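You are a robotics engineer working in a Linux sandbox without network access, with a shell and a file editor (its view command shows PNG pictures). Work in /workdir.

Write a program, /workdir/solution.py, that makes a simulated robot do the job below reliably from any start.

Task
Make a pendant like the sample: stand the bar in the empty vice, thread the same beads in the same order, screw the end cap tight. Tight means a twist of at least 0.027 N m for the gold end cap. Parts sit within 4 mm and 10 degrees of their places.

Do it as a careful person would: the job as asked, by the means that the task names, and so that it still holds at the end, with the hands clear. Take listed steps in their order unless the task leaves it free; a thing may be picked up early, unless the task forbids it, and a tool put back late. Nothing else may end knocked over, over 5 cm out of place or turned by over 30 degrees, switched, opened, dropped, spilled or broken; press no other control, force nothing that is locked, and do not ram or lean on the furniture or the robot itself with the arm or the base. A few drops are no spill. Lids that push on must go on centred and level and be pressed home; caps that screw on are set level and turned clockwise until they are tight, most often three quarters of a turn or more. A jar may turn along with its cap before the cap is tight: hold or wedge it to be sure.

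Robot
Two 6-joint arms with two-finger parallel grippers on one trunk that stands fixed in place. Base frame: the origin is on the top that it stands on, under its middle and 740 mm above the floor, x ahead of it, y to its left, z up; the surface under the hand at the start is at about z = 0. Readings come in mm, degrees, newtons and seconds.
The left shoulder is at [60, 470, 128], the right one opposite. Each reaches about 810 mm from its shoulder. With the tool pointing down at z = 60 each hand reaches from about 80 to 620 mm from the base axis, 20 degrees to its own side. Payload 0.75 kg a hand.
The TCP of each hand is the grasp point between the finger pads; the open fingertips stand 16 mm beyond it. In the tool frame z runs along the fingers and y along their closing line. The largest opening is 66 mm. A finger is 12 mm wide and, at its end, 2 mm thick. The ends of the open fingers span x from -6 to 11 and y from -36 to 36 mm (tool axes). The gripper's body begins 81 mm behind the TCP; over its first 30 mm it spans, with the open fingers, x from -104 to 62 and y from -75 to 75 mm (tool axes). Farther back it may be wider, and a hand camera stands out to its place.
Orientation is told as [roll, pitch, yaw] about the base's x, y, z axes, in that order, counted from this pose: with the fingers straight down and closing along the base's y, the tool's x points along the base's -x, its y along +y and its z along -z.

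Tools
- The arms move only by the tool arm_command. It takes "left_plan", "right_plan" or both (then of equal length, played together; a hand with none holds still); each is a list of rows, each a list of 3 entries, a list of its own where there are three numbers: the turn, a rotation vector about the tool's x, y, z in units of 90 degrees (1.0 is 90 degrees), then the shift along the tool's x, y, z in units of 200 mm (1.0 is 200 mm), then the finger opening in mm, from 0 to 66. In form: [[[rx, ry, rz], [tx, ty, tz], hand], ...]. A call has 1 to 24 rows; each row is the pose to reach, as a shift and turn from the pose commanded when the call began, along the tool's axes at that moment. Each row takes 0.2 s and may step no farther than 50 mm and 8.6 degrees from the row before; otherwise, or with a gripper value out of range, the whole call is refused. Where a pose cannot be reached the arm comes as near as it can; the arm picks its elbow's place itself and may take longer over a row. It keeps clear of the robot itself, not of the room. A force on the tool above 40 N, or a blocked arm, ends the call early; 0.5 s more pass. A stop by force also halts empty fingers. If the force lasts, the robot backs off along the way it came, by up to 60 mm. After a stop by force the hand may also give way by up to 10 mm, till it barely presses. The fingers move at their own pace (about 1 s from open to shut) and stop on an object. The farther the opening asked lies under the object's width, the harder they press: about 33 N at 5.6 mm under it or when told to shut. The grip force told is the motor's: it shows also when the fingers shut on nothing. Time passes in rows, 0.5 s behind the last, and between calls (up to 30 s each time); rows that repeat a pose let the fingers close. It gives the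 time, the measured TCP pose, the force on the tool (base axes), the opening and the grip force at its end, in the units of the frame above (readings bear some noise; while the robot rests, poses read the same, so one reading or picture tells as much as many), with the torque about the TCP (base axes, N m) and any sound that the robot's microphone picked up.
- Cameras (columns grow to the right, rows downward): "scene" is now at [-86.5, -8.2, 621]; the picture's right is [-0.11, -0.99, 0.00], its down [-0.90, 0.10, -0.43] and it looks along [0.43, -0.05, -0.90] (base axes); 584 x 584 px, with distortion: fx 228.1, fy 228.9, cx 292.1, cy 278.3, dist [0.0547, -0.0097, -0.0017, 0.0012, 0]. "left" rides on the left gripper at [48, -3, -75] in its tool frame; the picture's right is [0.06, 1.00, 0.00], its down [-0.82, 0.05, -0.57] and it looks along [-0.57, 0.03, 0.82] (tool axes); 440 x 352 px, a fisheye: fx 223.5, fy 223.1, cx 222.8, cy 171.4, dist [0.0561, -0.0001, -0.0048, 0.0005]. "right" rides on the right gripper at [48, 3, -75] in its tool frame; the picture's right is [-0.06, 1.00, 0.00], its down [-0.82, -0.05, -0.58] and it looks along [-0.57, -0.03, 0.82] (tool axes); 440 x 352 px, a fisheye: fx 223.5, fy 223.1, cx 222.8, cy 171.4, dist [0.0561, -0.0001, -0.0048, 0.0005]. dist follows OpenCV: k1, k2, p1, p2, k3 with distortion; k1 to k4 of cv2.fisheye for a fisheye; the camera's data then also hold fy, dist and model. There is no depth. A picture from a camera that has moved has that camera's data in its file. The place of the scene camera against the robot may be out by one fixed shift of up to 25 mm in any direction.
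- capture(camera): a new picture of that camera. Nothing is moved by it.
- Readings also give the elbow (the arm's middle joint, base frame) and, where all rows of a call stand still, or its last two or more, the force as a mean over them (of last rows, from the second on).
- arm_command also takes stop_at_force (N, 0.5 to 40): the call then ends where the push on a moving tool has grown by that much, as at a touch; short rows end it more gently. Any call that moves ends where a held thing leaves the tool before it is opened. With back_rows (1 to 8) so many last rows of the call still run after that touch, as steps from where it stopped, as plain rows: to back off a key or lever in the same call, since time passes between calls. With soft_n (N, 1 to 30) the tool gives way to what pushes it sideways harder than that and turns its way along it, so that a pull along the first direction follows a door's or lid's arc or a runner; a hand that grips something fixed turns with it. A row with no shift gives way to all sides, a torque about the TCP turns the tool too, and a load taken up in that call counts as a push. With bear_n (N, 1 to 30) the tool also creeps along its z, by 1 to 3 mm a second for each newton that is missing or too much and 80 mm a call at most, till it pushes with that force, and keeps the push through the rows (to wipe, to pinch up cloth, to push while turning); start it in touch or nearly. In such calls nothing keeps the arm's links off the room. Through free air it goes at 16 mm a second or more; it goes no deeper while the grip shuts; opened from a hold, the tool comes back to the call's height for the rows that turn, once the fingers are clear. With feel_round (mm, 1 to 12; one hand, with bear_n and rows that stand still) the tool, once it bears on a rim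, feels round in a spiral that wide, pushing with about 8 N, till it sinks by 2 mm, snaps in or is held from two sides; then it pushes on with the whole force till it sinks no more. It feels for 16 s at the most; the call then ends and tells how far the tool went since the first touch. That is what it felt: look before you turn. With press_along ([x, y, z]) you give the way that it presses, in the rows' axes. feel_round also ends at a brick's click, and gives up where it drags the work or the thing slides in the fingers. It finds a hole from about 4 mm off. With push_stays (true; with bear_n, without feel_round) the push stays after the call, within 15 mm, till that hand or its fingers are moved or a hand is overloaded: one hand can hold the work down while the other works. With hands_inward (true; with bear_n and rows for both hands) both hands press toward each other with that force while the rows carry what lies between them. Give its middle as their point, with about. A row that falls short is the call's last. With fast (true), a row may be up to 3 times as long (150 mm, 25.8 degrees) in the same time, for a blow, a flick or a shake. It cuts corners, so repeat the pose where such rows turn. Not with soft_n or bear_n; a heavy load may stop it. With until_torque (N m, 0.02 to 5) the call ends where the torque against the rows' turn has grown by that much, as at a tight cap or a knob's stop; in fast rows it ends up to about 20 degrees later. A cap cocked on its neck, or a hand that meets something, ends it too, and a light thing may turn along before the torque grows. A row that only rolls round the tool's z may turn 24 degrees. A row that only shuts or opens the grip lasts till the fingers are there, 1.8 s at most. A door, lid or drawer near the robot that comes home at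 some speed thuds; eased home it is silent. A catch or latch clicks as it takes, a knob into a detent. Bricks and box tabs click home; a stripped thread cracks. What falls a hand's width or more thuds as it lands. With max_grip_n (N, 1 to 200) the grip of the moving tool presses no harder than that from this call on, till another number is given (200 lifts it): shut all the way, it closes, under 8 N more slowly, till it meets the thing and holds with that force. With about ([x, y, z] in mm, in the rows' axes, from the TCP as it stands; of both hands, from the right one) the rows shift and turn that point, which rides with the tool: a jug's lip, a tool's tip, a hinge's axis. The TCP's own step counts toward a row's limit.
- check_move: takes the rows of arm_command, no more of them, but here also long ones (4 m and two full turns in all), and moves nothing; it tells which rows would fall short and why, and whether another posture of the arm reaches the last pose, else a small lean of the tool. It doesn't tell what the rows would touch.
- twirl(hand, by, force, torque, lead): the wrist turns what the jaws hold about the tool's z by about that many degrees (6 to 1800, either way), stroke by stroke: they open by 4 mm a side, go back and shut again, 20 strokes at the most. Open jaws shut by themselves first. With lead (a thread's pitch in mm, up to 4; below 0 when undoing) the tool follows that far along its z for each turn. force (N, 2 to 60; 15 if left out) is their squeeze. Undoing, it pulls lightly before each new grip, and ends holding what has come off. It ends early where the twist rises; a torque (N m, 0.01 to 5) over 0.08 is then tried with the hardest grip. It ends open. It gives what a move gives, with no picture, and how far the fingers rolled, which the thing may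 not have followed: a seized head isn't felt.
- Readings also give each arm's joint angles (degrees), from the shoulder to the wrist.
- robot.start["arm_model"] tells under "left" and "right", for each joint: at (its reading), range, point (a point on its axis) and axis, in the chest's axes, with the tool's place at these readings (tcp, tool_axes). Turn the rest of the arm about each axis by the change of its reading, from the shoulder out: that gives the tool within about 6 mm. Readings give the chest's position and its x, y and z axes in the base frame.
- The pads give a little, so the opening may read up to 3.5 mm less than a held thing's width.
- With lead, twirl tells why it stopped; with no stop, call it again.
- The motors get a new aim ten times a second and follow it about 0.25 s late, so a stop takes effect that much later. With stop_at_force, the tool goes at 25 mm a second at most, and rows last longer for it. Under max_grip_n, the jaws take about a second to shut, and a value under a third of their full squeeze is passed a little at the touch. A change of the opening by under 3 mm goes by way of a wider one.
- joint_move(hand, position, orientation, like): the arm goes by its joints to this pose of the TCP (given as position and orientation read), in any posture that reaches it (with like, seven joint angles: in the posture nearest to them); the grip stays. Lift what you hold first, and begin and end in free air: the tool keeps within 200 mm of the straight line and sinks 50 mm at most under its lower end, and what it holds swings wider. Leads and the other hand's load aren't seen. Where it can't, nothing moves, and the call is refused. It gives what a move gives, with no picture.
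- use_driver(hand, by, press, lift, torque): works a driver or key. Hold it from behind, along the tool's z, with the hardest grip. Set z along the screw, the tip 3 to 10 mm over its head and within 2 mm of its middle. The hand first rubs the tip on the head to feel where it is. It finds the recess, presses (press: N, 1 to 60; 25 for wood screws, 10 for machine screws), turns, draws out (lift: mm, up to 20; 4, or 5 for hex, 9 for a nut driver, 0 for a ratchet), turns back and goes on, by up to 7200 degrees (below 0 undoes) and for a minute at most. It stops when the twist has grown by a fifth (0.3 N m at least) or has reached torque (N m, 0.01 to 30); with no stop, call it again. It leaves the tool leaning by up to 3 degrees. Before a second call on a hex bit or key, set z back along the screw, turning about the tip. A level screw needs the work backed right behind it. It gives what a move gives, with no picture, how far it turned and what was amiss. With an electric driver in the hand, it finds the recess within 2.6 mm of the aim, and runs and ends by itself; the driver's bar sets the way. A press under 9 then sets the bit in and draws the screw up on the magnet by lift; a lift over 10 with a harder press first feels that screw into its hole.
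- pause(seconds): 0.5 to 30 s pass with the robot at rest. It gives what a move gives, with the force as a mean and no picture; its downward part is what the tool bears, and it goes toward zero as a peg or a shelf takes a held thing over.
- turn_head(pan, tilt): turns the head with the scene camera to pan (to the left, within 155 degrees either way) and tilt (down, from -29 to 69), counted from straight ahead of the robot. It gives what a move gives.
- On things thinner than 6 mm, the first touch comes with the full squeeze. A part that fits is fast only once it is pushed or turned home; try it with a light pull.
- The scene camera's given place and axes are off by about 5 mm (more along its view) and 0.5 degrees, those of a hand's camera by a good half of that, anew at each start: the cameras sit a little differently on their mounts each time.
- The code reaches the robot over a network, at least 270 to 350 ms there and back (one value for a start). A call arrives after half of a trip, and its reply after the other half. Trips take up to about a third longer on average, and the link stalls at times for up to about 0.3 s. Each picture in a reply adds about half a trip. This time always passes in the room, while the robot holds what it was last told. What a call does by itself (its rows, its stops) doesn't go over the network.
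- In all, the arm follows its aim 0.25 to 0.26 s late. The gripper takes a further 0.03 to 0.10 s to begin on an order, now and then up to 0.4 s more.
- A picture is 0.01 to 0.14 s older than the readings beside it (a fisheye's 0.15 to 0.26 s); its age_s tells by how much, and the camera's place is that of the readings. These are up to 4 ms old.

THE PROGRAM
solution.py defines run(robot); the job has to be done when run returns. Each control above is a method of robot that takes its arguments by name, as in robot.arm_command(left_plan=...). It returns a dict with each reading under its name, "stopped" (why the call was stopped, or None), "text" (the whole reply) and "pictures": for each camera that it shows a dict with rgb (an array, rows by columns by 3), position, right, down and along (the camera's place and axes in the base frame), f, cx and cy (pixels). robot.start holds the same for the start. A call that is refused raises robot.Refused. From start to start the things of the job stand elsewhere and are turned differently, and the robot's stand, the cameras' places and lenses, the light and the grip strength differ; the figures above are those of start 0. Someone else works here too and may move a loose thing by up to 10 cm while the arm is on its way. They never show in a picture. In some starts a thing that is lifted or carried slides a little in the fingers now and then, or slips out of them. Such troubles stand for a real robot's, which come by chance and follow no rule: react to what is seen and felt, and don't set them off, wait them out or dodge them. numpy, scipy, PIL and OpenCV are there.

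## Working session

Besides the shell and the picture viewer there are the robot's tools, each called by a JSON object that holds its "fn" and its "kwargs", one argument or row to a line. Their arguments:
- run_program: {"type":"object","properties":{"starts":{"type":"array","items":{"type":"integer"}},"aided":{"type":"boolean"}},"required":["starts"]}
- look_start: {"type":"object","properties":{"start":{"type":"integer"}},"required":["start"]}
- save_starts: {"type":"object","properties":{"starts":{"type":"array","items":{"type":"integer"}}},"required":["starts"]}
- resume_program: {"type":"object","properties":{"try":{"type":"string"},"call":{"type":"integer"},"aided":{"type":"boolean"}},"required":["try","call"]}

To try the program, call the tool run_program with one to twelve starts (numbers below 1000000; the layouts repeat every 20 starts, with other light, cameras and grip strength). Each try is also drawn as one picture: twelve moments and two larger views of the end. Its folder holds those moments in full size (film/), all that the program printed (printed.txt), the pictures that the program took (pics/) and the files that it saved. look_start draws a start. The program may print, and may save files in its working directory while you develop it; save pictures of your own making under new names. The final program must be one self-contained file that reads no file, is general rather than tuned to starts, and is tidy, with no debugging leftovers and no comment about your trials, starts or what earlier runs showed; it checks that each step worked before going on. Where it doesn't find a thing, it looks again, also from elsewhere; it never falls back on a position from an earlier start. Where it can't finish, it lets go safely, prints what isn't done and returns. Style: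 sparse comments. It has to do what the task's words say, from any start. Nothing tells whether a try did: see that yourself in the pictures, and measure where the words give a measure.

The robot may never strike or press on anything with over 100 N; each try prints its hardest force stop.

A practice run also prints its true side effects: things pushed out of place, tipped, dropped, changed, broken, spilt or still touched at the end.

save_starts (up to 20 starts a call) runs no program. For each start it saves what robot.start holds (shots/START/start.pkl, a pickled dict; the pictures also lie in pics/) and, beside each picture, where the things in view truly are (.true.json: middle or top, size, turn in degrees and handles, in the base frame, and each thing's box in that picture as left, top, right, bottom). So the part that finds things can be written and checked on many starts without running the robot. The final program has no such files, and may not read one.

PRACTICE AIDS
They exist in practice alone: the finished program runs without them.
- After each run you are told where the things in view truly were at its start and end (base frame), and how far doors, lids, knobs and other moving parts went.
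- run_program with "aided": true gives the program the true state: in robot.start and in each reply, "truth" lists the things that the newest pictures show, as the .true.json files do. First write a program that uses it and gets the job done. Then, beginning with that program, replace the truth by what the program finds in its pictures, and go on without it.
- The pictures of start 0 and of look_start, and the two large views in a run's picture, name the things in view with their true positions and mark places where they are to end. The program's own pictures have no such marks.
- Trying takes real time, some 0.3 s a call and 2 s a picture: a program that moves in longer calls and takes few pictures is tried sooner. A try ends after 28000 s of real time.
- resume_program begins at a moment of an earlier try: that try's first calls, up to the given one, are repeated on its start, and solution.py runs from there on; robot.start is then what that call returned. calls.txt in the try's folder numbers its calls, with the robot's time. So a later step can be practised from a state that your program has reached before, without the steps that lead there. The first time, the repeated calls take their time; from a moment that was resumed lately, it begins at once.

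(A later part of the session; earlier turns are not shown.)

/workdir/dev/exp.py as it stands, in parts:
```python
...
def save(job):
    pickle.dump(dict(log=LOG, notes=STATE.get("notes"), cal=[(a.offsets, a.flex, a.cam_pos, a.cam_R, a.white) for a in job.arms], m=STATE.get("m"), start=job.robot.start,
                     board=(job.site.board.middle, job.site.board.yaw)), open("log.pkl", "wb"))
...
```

{"fn": "run_program", "kwargs": {
  "starts": [1006,1007,1008,1009,1010,1011,1012]
}}

```text
start 1006: the program ran to its end; ended at 1312 s after 802 calls; force stops 0; side effects: none; picture: runs/042_start1006/film.png
truly, at the start (base frame, mm): bead vice middle [102.0, -219.0, 12.0], turned 165.0 degrees; pendant bar middle [269.0, 33.0, 57.0], turned 180.0 degrees; silver spacer bead middle [274.0, -150.0, 16.0], turned 77.0 degrees; teal drum bead middle [426.0, -69.0, 6.0], turned -13.0 degrees; purple drum bead middle [291.0, -45.0, 18.0], turned 88.0 degrees; orange drum bead middle [107.0, -157.0, 6.0], turned 147.0 degrees; blue drum bead middle [221.0, 187.0, 6.0], turned 18.0 degrees; silver spacer bead middle [85.0, -108.0, 4.0], turned -85.0 degrees; gold end cap middle [307.0, -97.0, 18.0], turned 73.0 degrees; sample pendant middle [190.0, 95.0, 64.0], turned 90.0 degrees; beading board middle [229.0, -40.0, 13.0], turned 90.0 degrees; green drum bead middle [181.0, -156.0, 18.0], turned 90.0 degrees; pink drum bead middle [229.0, -200.0, 18.0], turned 90.0 degrees
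truly, at the end (base frame, mm): bead vice middle [101.0, -217.0, 12.0], turned 152.0 degrees; silver spacer bead middle [101.0, -217.0, 86.0], turned 85.0 degrees; teal drum bead middle [102.0, -218.0, 43.0], turned -1.0 degrees; purple drum bead middle [101.0, -217.0, 54.0], turned 84.0 degrees; orange drum bead middle [101.0, -218.0, 65.0], turned 165.0 degrees; blue drum bead middle [101.0, -218.0, 76.0], turned -14.0 degrees; silver spacer bead middle [101.0, -218.0, 34.0], turned -114.0 degrees; gold end cap middle [102.0, -218.0, 97.0], turned 73.0 degrees; pink drum bead middle [229.0, -200.0, 18.0], turned 90.0 degrees; green drum bead middle [181.0, -156.0, 18.0], turned 90.0 degrees; sample pendant middle [190.0, 95.0, 64.0], turned 90.0 degrees; beading board middle [229.0, -40.0, 13.0], turned 90.0 degrees
The sample, from the vice up: silver, teal, purple, orange, blue, silver
Done: the cap took a twist of 0.095 N m.

start 1007: the program ran to its end; ended at 1226 s after 773 calls; force stops 0; side effects: none; picture: runs/042_start1007/film.png
truly, at the start (base frame, mm): bead vice middle [279.0, 274.0, 18.0], turned 68.0 degrees; pendant bar middle [256.0, 131.0, 57.0], turned -180.0 degrees; silver spacer bead middle [282.0, -173.0, 4.0], turned 133.0 degrees; teal drum bead middle [359.0, 146.0, 6.0], turned -115.0 degrees; purple drum bead middle [235.0, 163.0, 18.0], turned 22.0 degrees; orange drum bead middle [439.0, -82.0, 6.0], turned 111.0 degrees; blue drum bead middle [65.0, -71.0, 6.0], turned 37.0 degrees; silver spacer bead middle [326.0, 8.0, 4.0], turned 140.0 degrees; gold end cap middle [285.0, -91.0, 18.0], turned -70.0 degrees; pink drum bead middle [218.0, -102.0, 18.0], turned 90.0 degrees; green drum bead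 middle [169.0, -59.0, 18.0], turned 90.0 degrees; beading board middle [217.0, 58.0, 13.0], turned 90.0 degrees; sample pendant middle [177.0, 193.0, 64.0], turned 90.0 degrees
truly, at the end (base frame, mm): bead vice middle [320.0, 357.0, 12.0], turned 52.0 degrees; pendant bar middle [321.0, 356.0, 54.0], turned -129.0 degrees; teal drum bead middle [321.0, 356.0, 43.0], turned -107.0 degrees; purple drum bead middle [321.0, 356.0, 54.0], turned 41.0 degrees; orange drum bead middle [321.0, 356.0, 65.0], turned 176.0 degrees; blue drum bead middle [321.0, 355.0, 76.0], turned 88.0 degrees; silver spacer bead middle [322.0, 355.0, 86.0], turned 122.0 degrees; gold end cap middle [322.0, 355.0, 97.0], turned -21.0 degrees; sample pendant middle [177.0, 193.0, 64.0], turned 90.0 degrees; pink drum bead middle [218.0, -102.0, 18.0], turned 90.0 degrees; green drum bead middle [170.0, -59.0, 18.0], turned 90.0 degrees; beading board middle [217.0, 58.0, 13.0], turned 90.0 degrees
The sample, from the vice up: silver, teal, purple, orange, blue, silver
Done: the cap took a twist of 0.107 N m.

start 1008: the program ran to its end; ended at 1197 s after 733 calls; force stops 0; side effects: none; picture: runs/042_start1008/film.png
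truly, at the start (base frame, mm): bead vice middle [215.0, -40.0, 24.0], turned 124.0 degrees; pendant bar middle [219.0, 33.0, 57.0], turned 180.0 degrees; silver spacer bead middle [297.0, -230.0, 4.0], turned 172.0 degrees; teal drum bead middle [207.0, 204.0, 6.0], turned 20.0 degrees; purple drum bead middle [301.0, -139.0, 6.0], turned 25.0 degrees; orange drum bead middle [294.0, -191.0, 6.0], turned -133.0 degrees; blue drum bead middle [46.0, -209.0, 6.0], turned 120.0 degrees; silver spacer bead middle [232.0, 81.0, 16.0], turned -39.0 degrees; gold end cap middle [367.0, 95.0, 6.0], turned 170.0 degrees; pink drum bead middle [179.0, -200.0, 18.0], turned 90.0 degrees; green drum bead middle [131.0, -156.0, 18.0], turned 90.0 degrees; beading board middle [179.0, -40.0, 13.0], turned 90.0 degrees
truly, at the end (base frame, mm): bead vice middle [214.0, -40.0, 24.0], turned 115.0 degrees; pendant bar middle [213.0, -40.0, 66.0], turned 113.0 degrees; silver spacer bead middle [213.0, -41.0, 98.0], turned -141.0 degrees; teal drum bead middle [213.0, -41.0, 55.0], turned 9.0 degrees; purple drum bead middle [213.0, -40.0, 66.0], turned 27.0 degrees; orange drum bead middle [213.0, -40.0, 77.0], turned -100.0 degrees; blue drum bead middle [213.0, -40.0, 88.0], turned 35.0 degrees; gold end cap middle [213.0, -40.0, 109.0], turned 129.0 degrees; pink drum bead middle [179.0, -200.0, 18.0], turned 90.0 degrees; green drum bead middle [131.0, -156.0, 18.0], turned 90.0 degrees; sample pendant middle [140.0, 95.0, 64.0], turned 90.0 degrees
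The sample, from the vice up: silver, teal, purple, orange, blue, silver
Done: the cap took a twist of 0.065 N m.

start 1009: the program ran to its end; ended at 1431 s after 848 calls; force stops 0; side effects: none; picture: runs/042_start1009/film.png
truly, at the start (base frame, mm): bead vice middle [147.0, -136.0, 12.0], turned 137.0 degrees; pendant bar middle [219.0, 183.0, 57.0], turned 180.0 degrees; silver spacer bead middle [297.0, 31.0, 4.0], turned 20.0 degrees; teal drum bead middle [119.0, 146.0, 18.0], turned 158.0 degrees; purple drum bead middle [333.0, 120.0, 6.0], turned -136.0 degrees; orange drum bead middle [250.0, 175.0, 18.0], turned -63.0 degrees; blue drum bead middle [222.0, -30.0, 18.0], turned -85.0 degrees; silver spacer bead middle [290.0, 210.0, 4.0], turned -142.0 degrees; gold end cap middle [187.0, 70.0, 18.0], turned -139.0 degrees; pink drum bead middle [179.0, -50.0, 18.0], turned 90.0 degrees; beading board middle [179.0, 110.0, 13.0], turned 90.0 degrees; green drum bead middle [131.0, -6.0, 18.0], turned 90.0 degrees; sample pendant middle [140.0, 245.0, 64.0], turned 90.0 degrees
truly, at the end (base frame, mm): bead vice middle [148.0, -134.0, 12.0], turned 124.0 degrees; teal drum bead middle [147.0, -135.0, 43.0], turned 171.0 degrees; purple drum bead middle [147.0, -135.0, 54.0], turned -155.0 degrees; orange drum bead middle [148.0, -135.0, 65.0], turned -126.0 degrees; blue drum bead middle [147.0, -135.0, 76.0], turned -139.0 degrees; silver spacer bead middle [148.0, -135.0, 86.0], turned 159.0 degrees; gold end cap middle [148.0, -134.0, 97.0], turned -154.0 degrees; sample pendant middle [140.0, 245.0, 64.0], turned 90.0 degrees; beading board middle [179.0, 110.0, 13.0], turned 90.0 degrees; pink drum bead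 middle [179.0, -50.0, 18.0], turned 90.0 degrees
The sample, from the vice up: silver, teal, purple, orange, blue, silver
Done: the cap took a twist of 0.055 N m.

start 1010: the program ran to its end; ended at 917 s after 512 calls; force stops 0; side effects: none; picture: runs/042_start1010/film.png
truly, at the start (base frame, mm): bead vice middle [376.0, 142.0, 12.0], turned 43.0 degrees; pendant bar middle [269.0, 133.0, 57.0], turned 180.0 degrees; silver spacer bead middle [387.0, 79.0, 4.0], turned 177.0 degrees; teal drum bead middle [162.0, -201.0, 6.0], turned -72.0 degrees; purple drum bead middle [187.0, 43.0, 18.0], turned -33.0 degrees; orange drum bead middle [84.0, -5.0, 6.0], turned 170.0 degrees; blue drum bead middle [324.0, -63.0, 6.0], turned -152.0 degrees; silver spacer bead middle [48.0, -131.0, 4.0], turned 162.0 degrees; gold end cap middle [197.0, -106.0, 18.0], turned -103.0 degrees; pink drum bead middle [229.0, -100.0, 18.0], turned 90.0 degrees; sample pendant middle [190.0, 195.0, 64.0], turned 90.0 degrees; green drum bead middle [181.0, -56.0, 18.0], turned 90.0 degrees; beading board middle [229.0, 60.0, 13.0], turned 90.0 degrees
truly, at the end (base frame, mm): bead vice middle [376.0, 142.0, 12.0], turned 44.0 degrees; pendant bar middle [376.0, 142.0, 54.0], turned -136.0 degrees; teal drum bead middle [375.0, 142.0, 44.0], turned -17.0 degrees; purple drum bead middle [376.0, 142.0, 55.0], turned -4.0 degrees; blue drum bead middle [324.0, -63.0, 6.0], turned -152.0 degrees; silver spacer bead middle [48.0, -131.0, 4.0], turned 162.0 degrees; gold end cap middle [197.0, -106.0, 18.0], turned -103.0 degrees; sample pendant middle [190.0, 195.0, 64.0], turned 90.0 degrees; pink drum bead middle [229.0, -100.0, 18.0], turned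 90.0 degrees; green drum bead middle [181.0, -56.0, 18.0], turned 90.0 degrees; beading board middle [229.0, 60.0, 13.0], turned 90.0 degrees
The sample, from the vice up: silver, teal, purple, orange, blue, silver
Stopped: no orange part is to be found. Not done: thread the beads (orange blue silver); screw the cap tight.

start 1011: the program ran to its end; ended at 1465 s after 1010 calls; force stops 0; side effects: none; picture: runs/042_start1011/film.png
truly, at the start (base frame, mm): bead vice middle [290.0, -22.0, 18.0], turned -77.0 degrees; pendant bar middle [220.0, -10.0, 57.0], turned 179.0 degrees; silver spacer bead middle [334.0, 96.0, 4.0], turned 37.0 degrees; teal drum bead middle [180.0, -13.0, 18.0], turned -130.0 degrees; purple drum bead middle [313.0, -84.0, 6.0], turned -62.0 degrees; orange drum bead middle [40.0, -296.0, 6.0], turned 61.0 degrees; blue drum bead middle [231.0, -102.0, 18.0], turned 8.0 degrees; silver spacer bead middle [302.0, -234.0, 4.0], turned 97.0 degrees; gold end cap middle [146.0, -86.0, 18.0], turned -80.0 degrees; sample pendant middle [142.0, 52.0, 64.0], turned 89.0 degrees; pink drum bead middle [178.0, -243.0, 18.0], turned 89.0 degrees; green drum bead middle [130.0, -199.0, 18.0], turned 89.0 degrees; beading board middle [180.0, -83.0, 13.0], turned 89.0 degrees
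truly, at the end (base frame, mm): bead vice middle [295.0, -23.0, 12.0], turned -86.0 degrees; pendant bar middle [295.0, -22.0, 54.0], turned 92.0 degrees; silver spacer bead middle [295.0, -23.0, 86.0], turned -67.0 degrees; teal drum bead middle [295.0, -23.0, 43.0], turned -65.0 degrees; purple drum bead middle [295.0, -22.0, 54.0], turned 20.0 degrees; orange drum bead middle [295.0, -22.0, 65.0], turned 20.0 degrees; blue drum bead middle [295.0, -23.0, 76.0], turned -58.0 degrees; gold end cap middle [295.0, -22.0, 97.0], turned -113.0 degrees; pink drum bead middle [178.0, -243.0, 18.0], turned 89.0 degrees; green drum bead middle [130.0, -199.0, 18.0], turned 89.0 degrees; beading board middle [180.0, -83.0, 13.0], turned 89.0 degrees; sample pendant middle [142.0, 52.0, 64.0], turned 89.0 degrees
The sample, from the vice up: silver, teal, purple, orange, blue, silver
Done: the cap took a twist of 0.074 N m.

start 1012: the program ran to its end; ended at 1145 s after 783 calls; force stops 0; side effects: none; picture: runs/042_start1012/film.png
truly, at the start (base frame, mm): bead vice middle [188.0, -17.0, 24.0], turned 137.0 degrees; pendant bar middle [269.0, 33.0, 57.0], turned 180.0 degrees; silver spacer bead middle [282.0, -305.0, 4.0], turned 19.0 degrees; teal drum bead middle [112.0, -241.0, 6.0], turned -76.0 degrees; purple drum bead middle [248.0, -105.0, 18.0], turned 10.0 degrees; orange drum bead middle [165.0, -125.0, 18.0], turned -170.0 degrees; blue drum bead middle [331.0, 19.0, 6.0], turned 54.0 degrees; silver spacer bead middle [166.0, -272.0, 4.0], turned -124.0 degrees; gold end cap middle [331.0, 217.0, 6.0], turned 95.0 degrees; sample pendant middle [190.0, 95.0, 64.0], turned 90.0 degrees; pink drum bead middle [229.0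, -200.0, 18.0], turned 90.0 degrees; green drum bead middle [181.0, -156.0, 18.0], turned 90.0 degrees; beading board middle [229.0, -40.0, 13.0], turned 90.0 degrees
truly, at the end (base frame, mm): bead vice middle [188.0, -17.0, 24.0], turned 129.0 degrees; silver spacer bead middle [189.0, -18.0, 98.0], turned 105.0 degrees; teal drum bead middle [189.0, -18.0, 55.0], turned -93.0 degrees; purple drum bead middle [189.0, -18.0, 66.0], turned 11.0 degrees; orange drum bead middle [189.0, -18.0, 77.0], turned 146.0 degrees; blue drum bead middle [189.0, -18.0, 88.0], turned -59.0 degrees; silver spacer bead middle [189.0, -17.0, 46.0], turned -125.0 degrees; gold end cap middle [189.0, -18.0, 109.0], turned 55.0 degrees; pink drum bead middle [229.0, -200.0, 18.0], turned 90.0 degrees; green drum bead middle [181.0, -156.0, 18.0], turned 90.0 degrees; sample pendant middle [190.0, 95.0, 64.0], turned 90.0 degrees
The sample, from the vice up: silver, teal, purple, orange, blue, silver
Done: the cap took a twist of 0.068 N m.
```

View /workdir/runs/042_start1010/film.png

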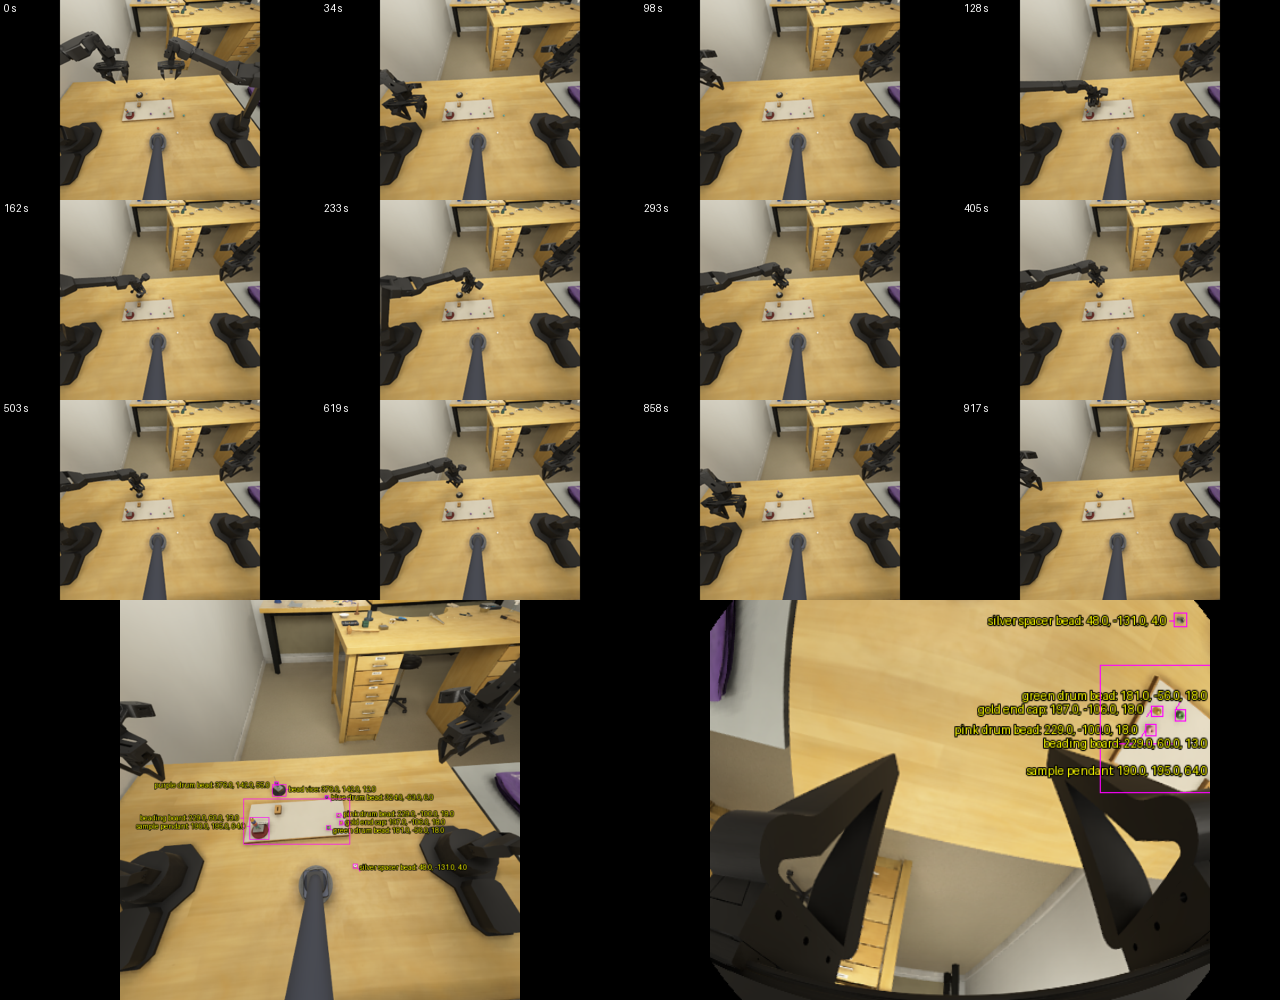

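```bash
cd /workdir; ls runs/042_start1010/pics | grep png | tr '\n' ' '; cat src/d_survey.py
```

```text
000_left.png 000_right.png 000_scene.png 007_left.png 010_left.png 012_left.png 015_left.png 017_left.png 020_left.png 022_left.png 028_right.png 031_right.png 033_right.png 036_right.png 038_right.png 041_right.png 043_right.png 049_left.png 051_left.png 055_left.png 058_left.png 060_left.png 069_left.png 073_left.png 075_left.png 099_left.png 101_left.png 123_left.png 129_left.png 131_left.png 133_left.png 138_left.png 140_left.png 148_left.png 151_left.png 153_left.png 155_left.png 181_left.png 183_left.png 185_left.png 210_left.png 212_left.png 214_left.png 237_left.png 239_left.png 241_left.png 261_left.png 263_left.png 266_left.png 285_left.png 287_left.png 289_left.png 312_left.png 314_left.png 316_left.png 338_left.png 343_left.png 346_left.png 348_left.png 350_left.png 356_right.png 358_right.png 375_left.png 378_left.png 385_left.png 388_left.png 390_left.png 392_left.png 411_left.png 413_left.png 415_left.png 436_left.png 441_left.png 444_left.png 447_left.png 449_left.png 452_left.png 454_left.png 460_left.png 463_left.png 465_left.png 468_left.png 488_left.png 493_left.png 497_left.png 499_left.png 501_left.png 507_right.png 509_right.png 513_right.png 516_right.png 518_right.png 520_right.png 525_left.png 527_left.png 529_left.png 531_left.png 533_left.png 536_left.png 538_left.png 543_right.png 545_right.png 547_right.png 549_right.png 551_right.png 553_right.png 556_right.png 

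# ---------------------------------------------------------------- survey

# For the right hand: place, yaw and lean. The left hand takes their mirror images.
SURVEY = [((360, -80, 210), 150, -20), ((300, -110, 185), 75, 0), ((240, -130, 210), 120, -20),
          ((200, -120, 210), 0, -20), ((240, -160, 210), -60, -20), ((120, -290, 210), 0, -20),
          ((210, -250, 185), 60, 0)]
PARK = ((260, -400, 270), 20, 0)
OFFSET_SPREAD = np.array([1.0, 1.5, 1.5, 2.5, 2.5, 2.5])
FLEX_SPREAD = np.array([0.01, 0.7, 0.7, 0.7, 0.7, 0.01])


def mirrored(arm, place, yaw, lean):
    sign = -1 if arm.side == "left" else 1
    return np.array(place, float) * [1, sign, 1], tool_axes(sign * yaw, lean)


def calibrate(arms, landmarks, noise, board=None):
    """Fit the joints' errors so that all views agree on the landmarks and on the board's edges.

    A landmark is (point, spread of its height, [(view, pixel), ...]). Returns the fitted points.
    """
    rims = board.sights if board else []
    views = list({id(seen[0]): seen[0] for seen in rims + sum((seen for _, _, seen in landmarks), [])}.values())
    sights = [[(k, uv) for k, (_, _, seen) in enumerate(landmarks) for v, uv in seen if v is view] for view in views]
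    sights = [(view, [k for k, _ in s], np.array([uv for _, uv in s])) for view, s in zip(views, sights) if s]
    start = np.array([point for point, _, _ in landmarks], float)
    spread = np.array([s for _, s, _ in landmarks])
    n = 15 * len(arms)
    placed = np.r_[board.middle[:2], board.yaw] if board else np.zeros(3)

    def apply(x):
        for arm, y in zip(arms, x[:n].reshape(-1, 15)):
            arm.offsets, arm.flex = y[:6] * OFFSET_SPREAD, y[6:12] * FLEX_SPREAD
            arm.cam_R = arm.told_cam_R @ from_rotvec(0.3 * y[12:])
        for view in views:
            view.arm.place_view(view)
        if board:
            board.middle, board.yaw = at_height(placed + x[n:n + 3], BOARD_Z), placed[2] + x[n + 2]
        return start + x[n + 4:].reshape(-1, 3)

    def misfit(x):
        points = apply(x)
        pixels = np.concatenate([view.project(points[k]) - uv for view, k, uv in sights]) / noise
        pixels /= (1 + (pixels ** 2).sum(1, keepdims=True) / 6) ** 0.45
        edges = np.concatenate([[]] + [((view.project(board.place(local)) - uv) * normal).sum(1) + x[n + 3]
                                       for view, local, uv, normal in rims]) / (2 * noise)
        edges /= (1 + edges ** 2 / 2) ** 0.45
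        return np.r_[pixels.ravel(), edges, x[:n], x[n + 6::3] / spread, x[n:] / 100]

    x = np.concatenate([np.r_[a.offsets / OFFSET_SPREAD, a.flex / FLEX_SPREAD,
                              to_rotvec(a.told_cam_R.T @ a.cam_R) / 0.3] for a in arms] + [np.zeros(4 + start.size)])
    return apply(least_squares(misfit, x, max_nfev=15, ftol=1e-3).x)


def coloured_landmarks(views):
    """For each colour, the spots of all views that lie near one another."""
    landmarks = []
    for kind in HUES:
        spots = [(view, view.hit(uv, BOARD_Z), score) for view in views for uv, rgb, score in view.spots
                 if colour_name(rgb / view.arm.white) == kind and score > 13]
        groups = []
        for _, seed, _ in spots:
            near = {}
            for view, point, _ in sorted(spots, key=lambda s: -norm(s[1] - seed)):
                if norm(point - seed) < 45:
                    near[id(view)] = view, point
            groups.append(list(near.values()))
        best = max(groups, key=len, default=[])
        if len(best) >= 3:
            landmarks.append((np.median([p for _, p in best], axis=0), 6.0, [(v, v.project(p)) for v, p in best]))
    return landmarks


def mosaic(views, z=BOARD_Z, cell=2.0):
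    """Median over the views, from above, of log brightness, yellowness and redness against the table's."""
    layers = []
    for view in views:
        plan = Plan(view, z, cell=cell)
        r, g, b = np.moveaxis(np.log(plan.rgb.astype(np.float32) + 8), -1, 0)
        layer = np.dstack([(r + g + b) / 3, r - b, r - g])
        valid = plan.valid & (plan.slant < 55)
        wood = valid & (layer[..., 1] >= np.percentile(layer[valid, 1], 50))
        layer -= np.median(layer[wood], axis=0)
        layer[~valid] = np.inf
        layers.append(layer)
    layers = np.sort(layers, axis=0)
    count = np.isfinite(layers).sum(0)
    picks = [np.take_along_axis(layers, np.maximum(k, 0)[None], 0)[0] for k in ((count - 1) // 2, count // 2)]
    plan.seen = count[..., 0]
    return np.where(count > 0, (picks[0] + picks[1]) / 2, 0).astype(np.float32), plan


def shape_kernel(plan, yaw, inside, outside, reach):
    """Mean over inside(x, y) less the mean over outside(x, y), for a shape turned by yaw."""
    t = np.arange(-int(reach / plan.cell), int(reach / plan.cell) + 1) * plan.cell
    x, y = np.moveaxis(np.stack(np.meshgrid(t, t, indexing="ij"), -1) @ rot_z(yaw)[:2, :2], -1, 0)
    a, b = inside(x, y), outside(x, y)
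    return (a / a.sum() - b / b.sum()).astype(np.float32)


def best_match(image, plan, inside, outside, reach, yaws=(0,), allowed=1.0):
    best = (-np.inf,)
    for yaw in yaws:
        score = cv2.filter2D(image, -1, shape_kernel(plan, yaw, inside, outside, reach)) * allowed
        row, col = np.unravel_index(score.argmax(), score.shape)
        if score[row, col] > best[0]:
            best = float(score[row, col]), plan.place(row, col), float(yaw)
    return best


def box(length, width, least=-np.inf, most=0.0):
    return lambda x, y: (lambda d: (d > least) & (d <= most))(np.maximum(abs(x) - length / 2, abs(y) - width / 2))


def ring(inner, outer):
    return lambda x, y: (np.hypot(x, y) >= inner) & (np.hypot(x, y) <= outer)


def clear_of_robot(points, margin=0.0):
    x, y = points[..., 0], points[..., 1]
    return (np.hypot(x, y) > 55 + margin) & (np.hypot(x - 60, abs(y) - 470) > 104 + margin) & (np.hypot(x, y) < 600)


def find_board(picture, plan):
    pale = np.clip(-picture[..., 1], 0, 0.5) * (picture[..., 0] > -0.5) * clear_of_robot(plan.points)
    shapes = box(*BOARD_SIZE, -24), box(*BOARD_SIZE, 0, 16), 235
    yaw = best_match(pale, plan, *shapes, np.arange(0, 180, 5))[2]
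    return best_match(pale, plan, *shapes, yaw + np.arange(-3, 3.1, 0.5))


def find_sample(picture, plan):
    """The dark red foot of the sample's vice."""
    red = np.clip(picture[..., 2], 0, 0.3) * (picture[..., 0] < -0.3)
    return best_match(red, plan, ring(20, 29), ring(34, 42), 44, allowed=clear_of_robot(plan.points, 25))[1]


def find_vice(picture, plan, sample_place):
    """The dark grey foot of the other vice."""
    dark = np.clip(-picture[..., 0] - 0.35, 0, 0.6)
    allowed = clear_of_robot(plan.points, 25) & (norm((plan.points - sample_place)[..., :2]) > 45)
    return best_match(dark, plan, ring(21, 29), ring(33, 39), 40, allowed=allowed)[1]


def find_holder(picture, plan, board, avoid):
    """The wooden block on the board: the middle of its top and its heading."""
    allowed = (board.beyond(plan.points) < -18) & np.all([norm((plan.points - p)[..., :2]) > 40 for p in avoid], axis=0)
    wooden = np.clip(picture[..., 1] + 0.35, 0, 0.5)
    _, place, yaw = best_match(wooden, plan, box(32, 20), box(32, 20, 5, 11), 32, np.arange(0, 180, 15), allowed)
    return np.r_[place[:2], HOLDER_TOP, yaw]


class Board:
    def __init__(self, middle, yaw):
        self.middle, self.yaw, self.sights = middle, yaw, []

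    def place(self, local):
        return self.middle + local @ rot_z(self.yaw).T

    def beyond(self, points):
        """How far points lie outside the board's edge; negative on the board."""
        return (np.abs((points - self.middle) @ rot_z(self.yaw))[..., :2] - BOARD_SIZE / 2).max(-1)

    def outward(self, point):
        """The way off the board that is shortest from the point."""
        local = ((point - self.middle) @ rot_z(self.yaw))[:2]
        over = np.abs(local) - BOARD_SIZE / 2
        return unit(rot_z(self.yaw)[:, :2] @ (np.sign(local) * np.maximum(over, 1e-3 * (over == over.max()))))

    def top_near(self, point):
        """Points on the board's top and on its edge, about a point."""
        local, half = (point - self.middle) @ rot_z(self.yaw) + grid(40, 2.5), np.r_[BOARD_SIZE / 2, 0]
        return self.place(np.unique(np.clip(local, -half, half), axis=0))

    def level(self, point):
        return BOARD_Z * float(self.beyond(point) < 0)

    def sight(self, views, reach):
        corners = np.array([[1, 1, 0], [-1, 1, 0], [-1, -1, 0], [1, -1, 0]]) * np.r_[BOARD_SIZE / 2 - BOARD_RIM, 0]
        local, tangents = along_edges(list(zip(corners, np.roll(corners, -1, axis=0))), 9)
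        self.sights = []
        for view in views:
            uv, normal = outline_of(view, self.place(local), tangents @ rot_z(self.yaw).T)
            blue = cv2.GaussianBlur(view.rgb[..., 2].astype(np.float32), (0, 0), 0.6)
            offset, strength = find_edges(-to_lab(view.rgb)[..., 2] + 0.1 * blue, uv, normal, reach, sign=1)
            use = (strength > 3) & view.inside(uv, 6) & (norm(self.place(local) - view.pos) < 1.8 * view.pos[2])
            use &= np.all([sample(free_pixels(view), uv + k * normal) > 0.9 for k in (-6, 6)], axis=0)
            if use.any():
                self.sights.append((view, local[use], (uv + normal * offset[:, None])[use], normal[use]))

    def white(self, views):
        """The colour cast of a camera, from the board's top."""
        x, y = np.meshgrid(np.linspace(-170, 170, 18), np.linspace(-65, 65, 8))
        points = self.place(np.c_[x.ravel(), y.ravel(), np.zeros(x.size)])
        colours = []
        for view in views:
            uv = view.project(points)
            seen = view.inside(uv, 4) & (sample(free_pixels(view), uv) > 0.9)
            colours += list(sample(view.rgb.astype(np.float32), uv)[seen])
        colours = np.array([c for c in colours if 60 < c.min() and c.max() < 250] + [np.ones(3)])
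        return np.median(colours / colours.mean(1, keepdims=True), axis=0)


class Part:
    """A bead or the cap. Its axis is UP while it stands."""

    def __init__(self, kind, middle, strength=0.0, seen=()):
        self.kind, self.middle, self.strength, self.seen = kind, middle, strength, seen
        self.axis, self.evidence = UP, 0.0

    def stands(self):
        return self.axis[2] > 0.5


class Site:
    """All that is known of the table."""

    def __init__(self, arms):
        self.arms = arms
        self.views = []
        self.bar_in_vice = False

    def look_round(self, poses):
        for arm, other in (self.arms, self.arms[::-1]):
            other.move(*mirrored(other, *PARK), step=40)
            for pose in poses:
                arm.move(*mirrored(arm, *pose), step=40, hold=2)
                self.views.append(arm.look())

    def survey(self):
        """Calibrate the arms and find all things. False if too few beads are in sight for that."""
        for arm in self.arms:
            arm.find_own_fingers([view for view in self.views if view.arm is arm][::2])
        for view in self.views:
            view.spots = small_things(view.arm.place_view(view))
        landmarks = coloured_landmarks(self.views)
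        if len(landmarks) < 3:
            return False
        for noise in (6.0, 1.0):
            points = calibrate(self.arms, landmarks, noise)
            landmarks = [(at_height(p, BOARD_Z), spread, seen) for p, (_, spread, seen) in zip(points, landmarks)]
        self.board = Board(*find_board(*mosaic(self.views))[1:])
        for arm in self.arms:
            arm.white = self.board.white([view for view in self.views if view.arm is arm])
        for reach in (5.0, 2.5):
            self.find_things()
            self.board.sight(self.views, reach)
            landmarks = []
            for part in self.parts:
                fits = [(view, *centre_part(view, view.hit(uv, part.middle[2]), part.kind)) for view, uv in part.seen]
                seen = [(view, uv) for view, uv, share in fits if share > 0.6]
                if part.strength > 70 and len(seen) > 1:
                    landmarks.append((part.middle, 0.5, seen))
            calibrate(self.arms, landmarks, 0.4, self.board)
        self.find_things()
        self.parts = [part for part in self.parts if part.strength > 40]
        self.vice = place_vice(self.views, self.board, self.vice[:3])[0]
        self.place_holder(self.views)
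        self.sample = place_sample(self.views, self.sample)
        return True

    def place_holder(self, views):
        holder = find_holder(*mosaic(views), self.board, [self.vice[:3], self.sample])
        self.holder = fit_edges(nearest_views(views, holder[:3], 5), holder_edges, holder,
                                np.array([5, 5, 0.1, 15]), (6, 3, 1.5), blueness)[0]

    def find_things(self):
        picture, plan = mosaic(self.views)
        self.sample = find_sample(picture, plan)
        vice = find_vice(picture, plan, self.sample)
        self.vice, self.holder = np.r_[vice, 0, 0, 0], find_holder(picture, plan, self.board, [vice, self.sample])
        self.parts = self.gather_spots(self.views)

    def vice_tilted(self):
        return norm(self.vice[4:]) > 3

    def may_hold_part(self, point):
        local = np.abs((point - self.holder[:3]) @ rot_z(self.holder[3]))
        return (norm(point[:2] - self.vice[:2]) > 33 and norm((point - self.sample)[:2]) > 35
                and (local[0] > 22 or local[1] > 16) and clear_of_robot(point, 3))

    def on_pendant(self, view, uv):
        rods = [at_height(place, z) for place in [self.sample] + [self.vice] * self.bar_in_vice for z in range(30, 120, 5)]
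        return norm(np.cross(rods - view.pos, view.ray(uv))).min() < 8

    def gather_spots(self, views, least=2):
        """Small parts on which the views agree, the surest first."""
        spots = []
        for view in views:
            for uv, rgb, score in view.spots:
                for level in () if self.on_pendant(view, uv) else (0.0, BOARD_Z):
                    point = view.hit(uv, level + 5.5)
                    if self.board.beyond(point) * (1 if level else -1) < 4 and self.may_hold_part(point):
                        spots.append((point, view, uv, rgb / view.arm.white / (rgb.mean() + 1), score))
        parts = []
        while spots:
            points = np.array([s[0] for s in spots])
            apart = norm(points[:, None, :2] - points[:, :2]) + abs(points[:, None, 2] - points[:, 2])
            votes = np.maximum(1 - (apart / 6) ** 4, 0) @ np.clip([s[4] - 5 for s in spots], 0, 20) * 1.25
            group = [s for s, d in zip(spots, apart[votes.argmax()]) if d < 5]
            if len(group) < least:
                break
            weights = [view.px_per_mm(point) ** 4 for point, view, *_ in group]
            kind = colour_name(np.average([s[3] for s in group], axis=0, weights=weights))
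            middle = np.median([s[0] for s in group], axis=0)
            middle[2] += shape_of(kind)[1] / 2 - 5.5
            parts.append(Part(kind, middle, float(votes.max()), [(s[1], s[2]) for s in group]))
            spots = [s for s in spots if norm((s[0] - middle)[:2]) > 11 and not any(s[2] is g[2] for g in group)]
        return parts
```

```bash
cd /workdir; ls runs/042_start1010/film; python - <<'EOF'
from PIL import Image, ImageDraw
import glob
d='runs/042_start1010/'
fs=sorted(glob.glob(d+'film/*.png'))
ims=[Image.open(f).convert('RGB') for f in (fs[0],fs[8],fs[9],fs[11])]
W=Image.new('RGB',(1400,1000))
for k,im in enumerate(ims):
    w,h=im.size
    W.paste(im.crop((int(w*.25),int(h*.42),int(w*.75),int(h*.78))).resize((700,500),Image.LANCZOS),(700*(k%2),500*(k//2)))
W.save('tmp/m.png')
names='449_left 452_left 454_left 460_left 463_left 465_left 468_left 488_left 493_left 497_left 499_left 501_left 507_right 509_right 513_right 516_right'.split()
W=Image.new('RGB',(440*4,352*4))
for k,n in enumerate(names):
    im=Image.open(d+'pics/'+n+'.png').convert('RGB'); ImageDraw.Draw(im).text((5,5),n,fill='red'); W.paste(im,(440*(k%4),352*(k//4)))
W.save('tmp/m2.png')
EOF
sed -n 400,470p runs/042_start1010/calls.txt | tr '\n' ';'
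```

```text
00_0s.png
01_34s.png
02_98s.png
03_128s.png
04_162s.png
05_233s.png
06_293s.png
07_405s.png
08_503s.png
09_619s.png
10_858s.png
11_917s.png
400 684.5 s arm_command;401 684.8 s capture;402 686.9 s arm_command;403 687.2 s capture;404 689.2 s arm_command;405 689.5 s capture;406 691.8 s arm_command;407 700.8 s arm_command;408 701.2 s capture;409 703.6 s arm_command;410 704.0 s capture;411 705.6 s arm_command;412 707.6 s arm_command;413 708.9 s arm_command;414 710.8 s arm_command;415 716.1 s arm_command;416 716.4 s capture;417 717.7 s arm_command;418 720.1 s arm_command;419 720.5 s capture;420 722.5 s arm_command;421 722.9 s capture;422 724.9 s arm_command;423 725.2 s capture;424 727.5 s arm_command;425 729.6 s arm_command;426 731.1 s arm_command;427 732.2 s arm_command;428 733.2 s arm_command;429 734.3 s arm_command;430 735.4 s arm_command;431 736.5 s arm_command;432 737.7 s arm_command;433 739.5 s arm_command;434 740.7 s arm_command;435 741.8 s arm_command;436 742.8 s arm_command;437 743.8 s arm_command;438 744.9 s arm_command;439 746.0 s arm_command;440 747.8 s arm_command;441 749.9 s arm_command;442 753.0 s arm_command;443 753.4 s capture;444 754.9 s arm_command;445 757.8 s arm_command;446 758.9 s joint_move;447 760.9 s arm_command;448 761.3 s capture;449 762.5 s arm_command;450 765.0 s arm_command;451 765.3 s capture;452 767.4 s arm_command;453 767.7 s capture;454 769.7 s arm_command;455 770.1 s capture;456 772.2 s arm_command;457 780.6 s arm_command;458 781.7 s joint_move;459 787.4 s arm_command;460 789.6 s arm_command;461 790.0 s capture;462 792.7 s arm_command;463 793.0 s capture;464 794.6 s arm_command;465 800.4 s arm_command;466 803.8 s arm_command;467 804.2 s capture;468 811.9 s arm_command;469 812.2 s capture;470 816.1 s arm_command;
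```

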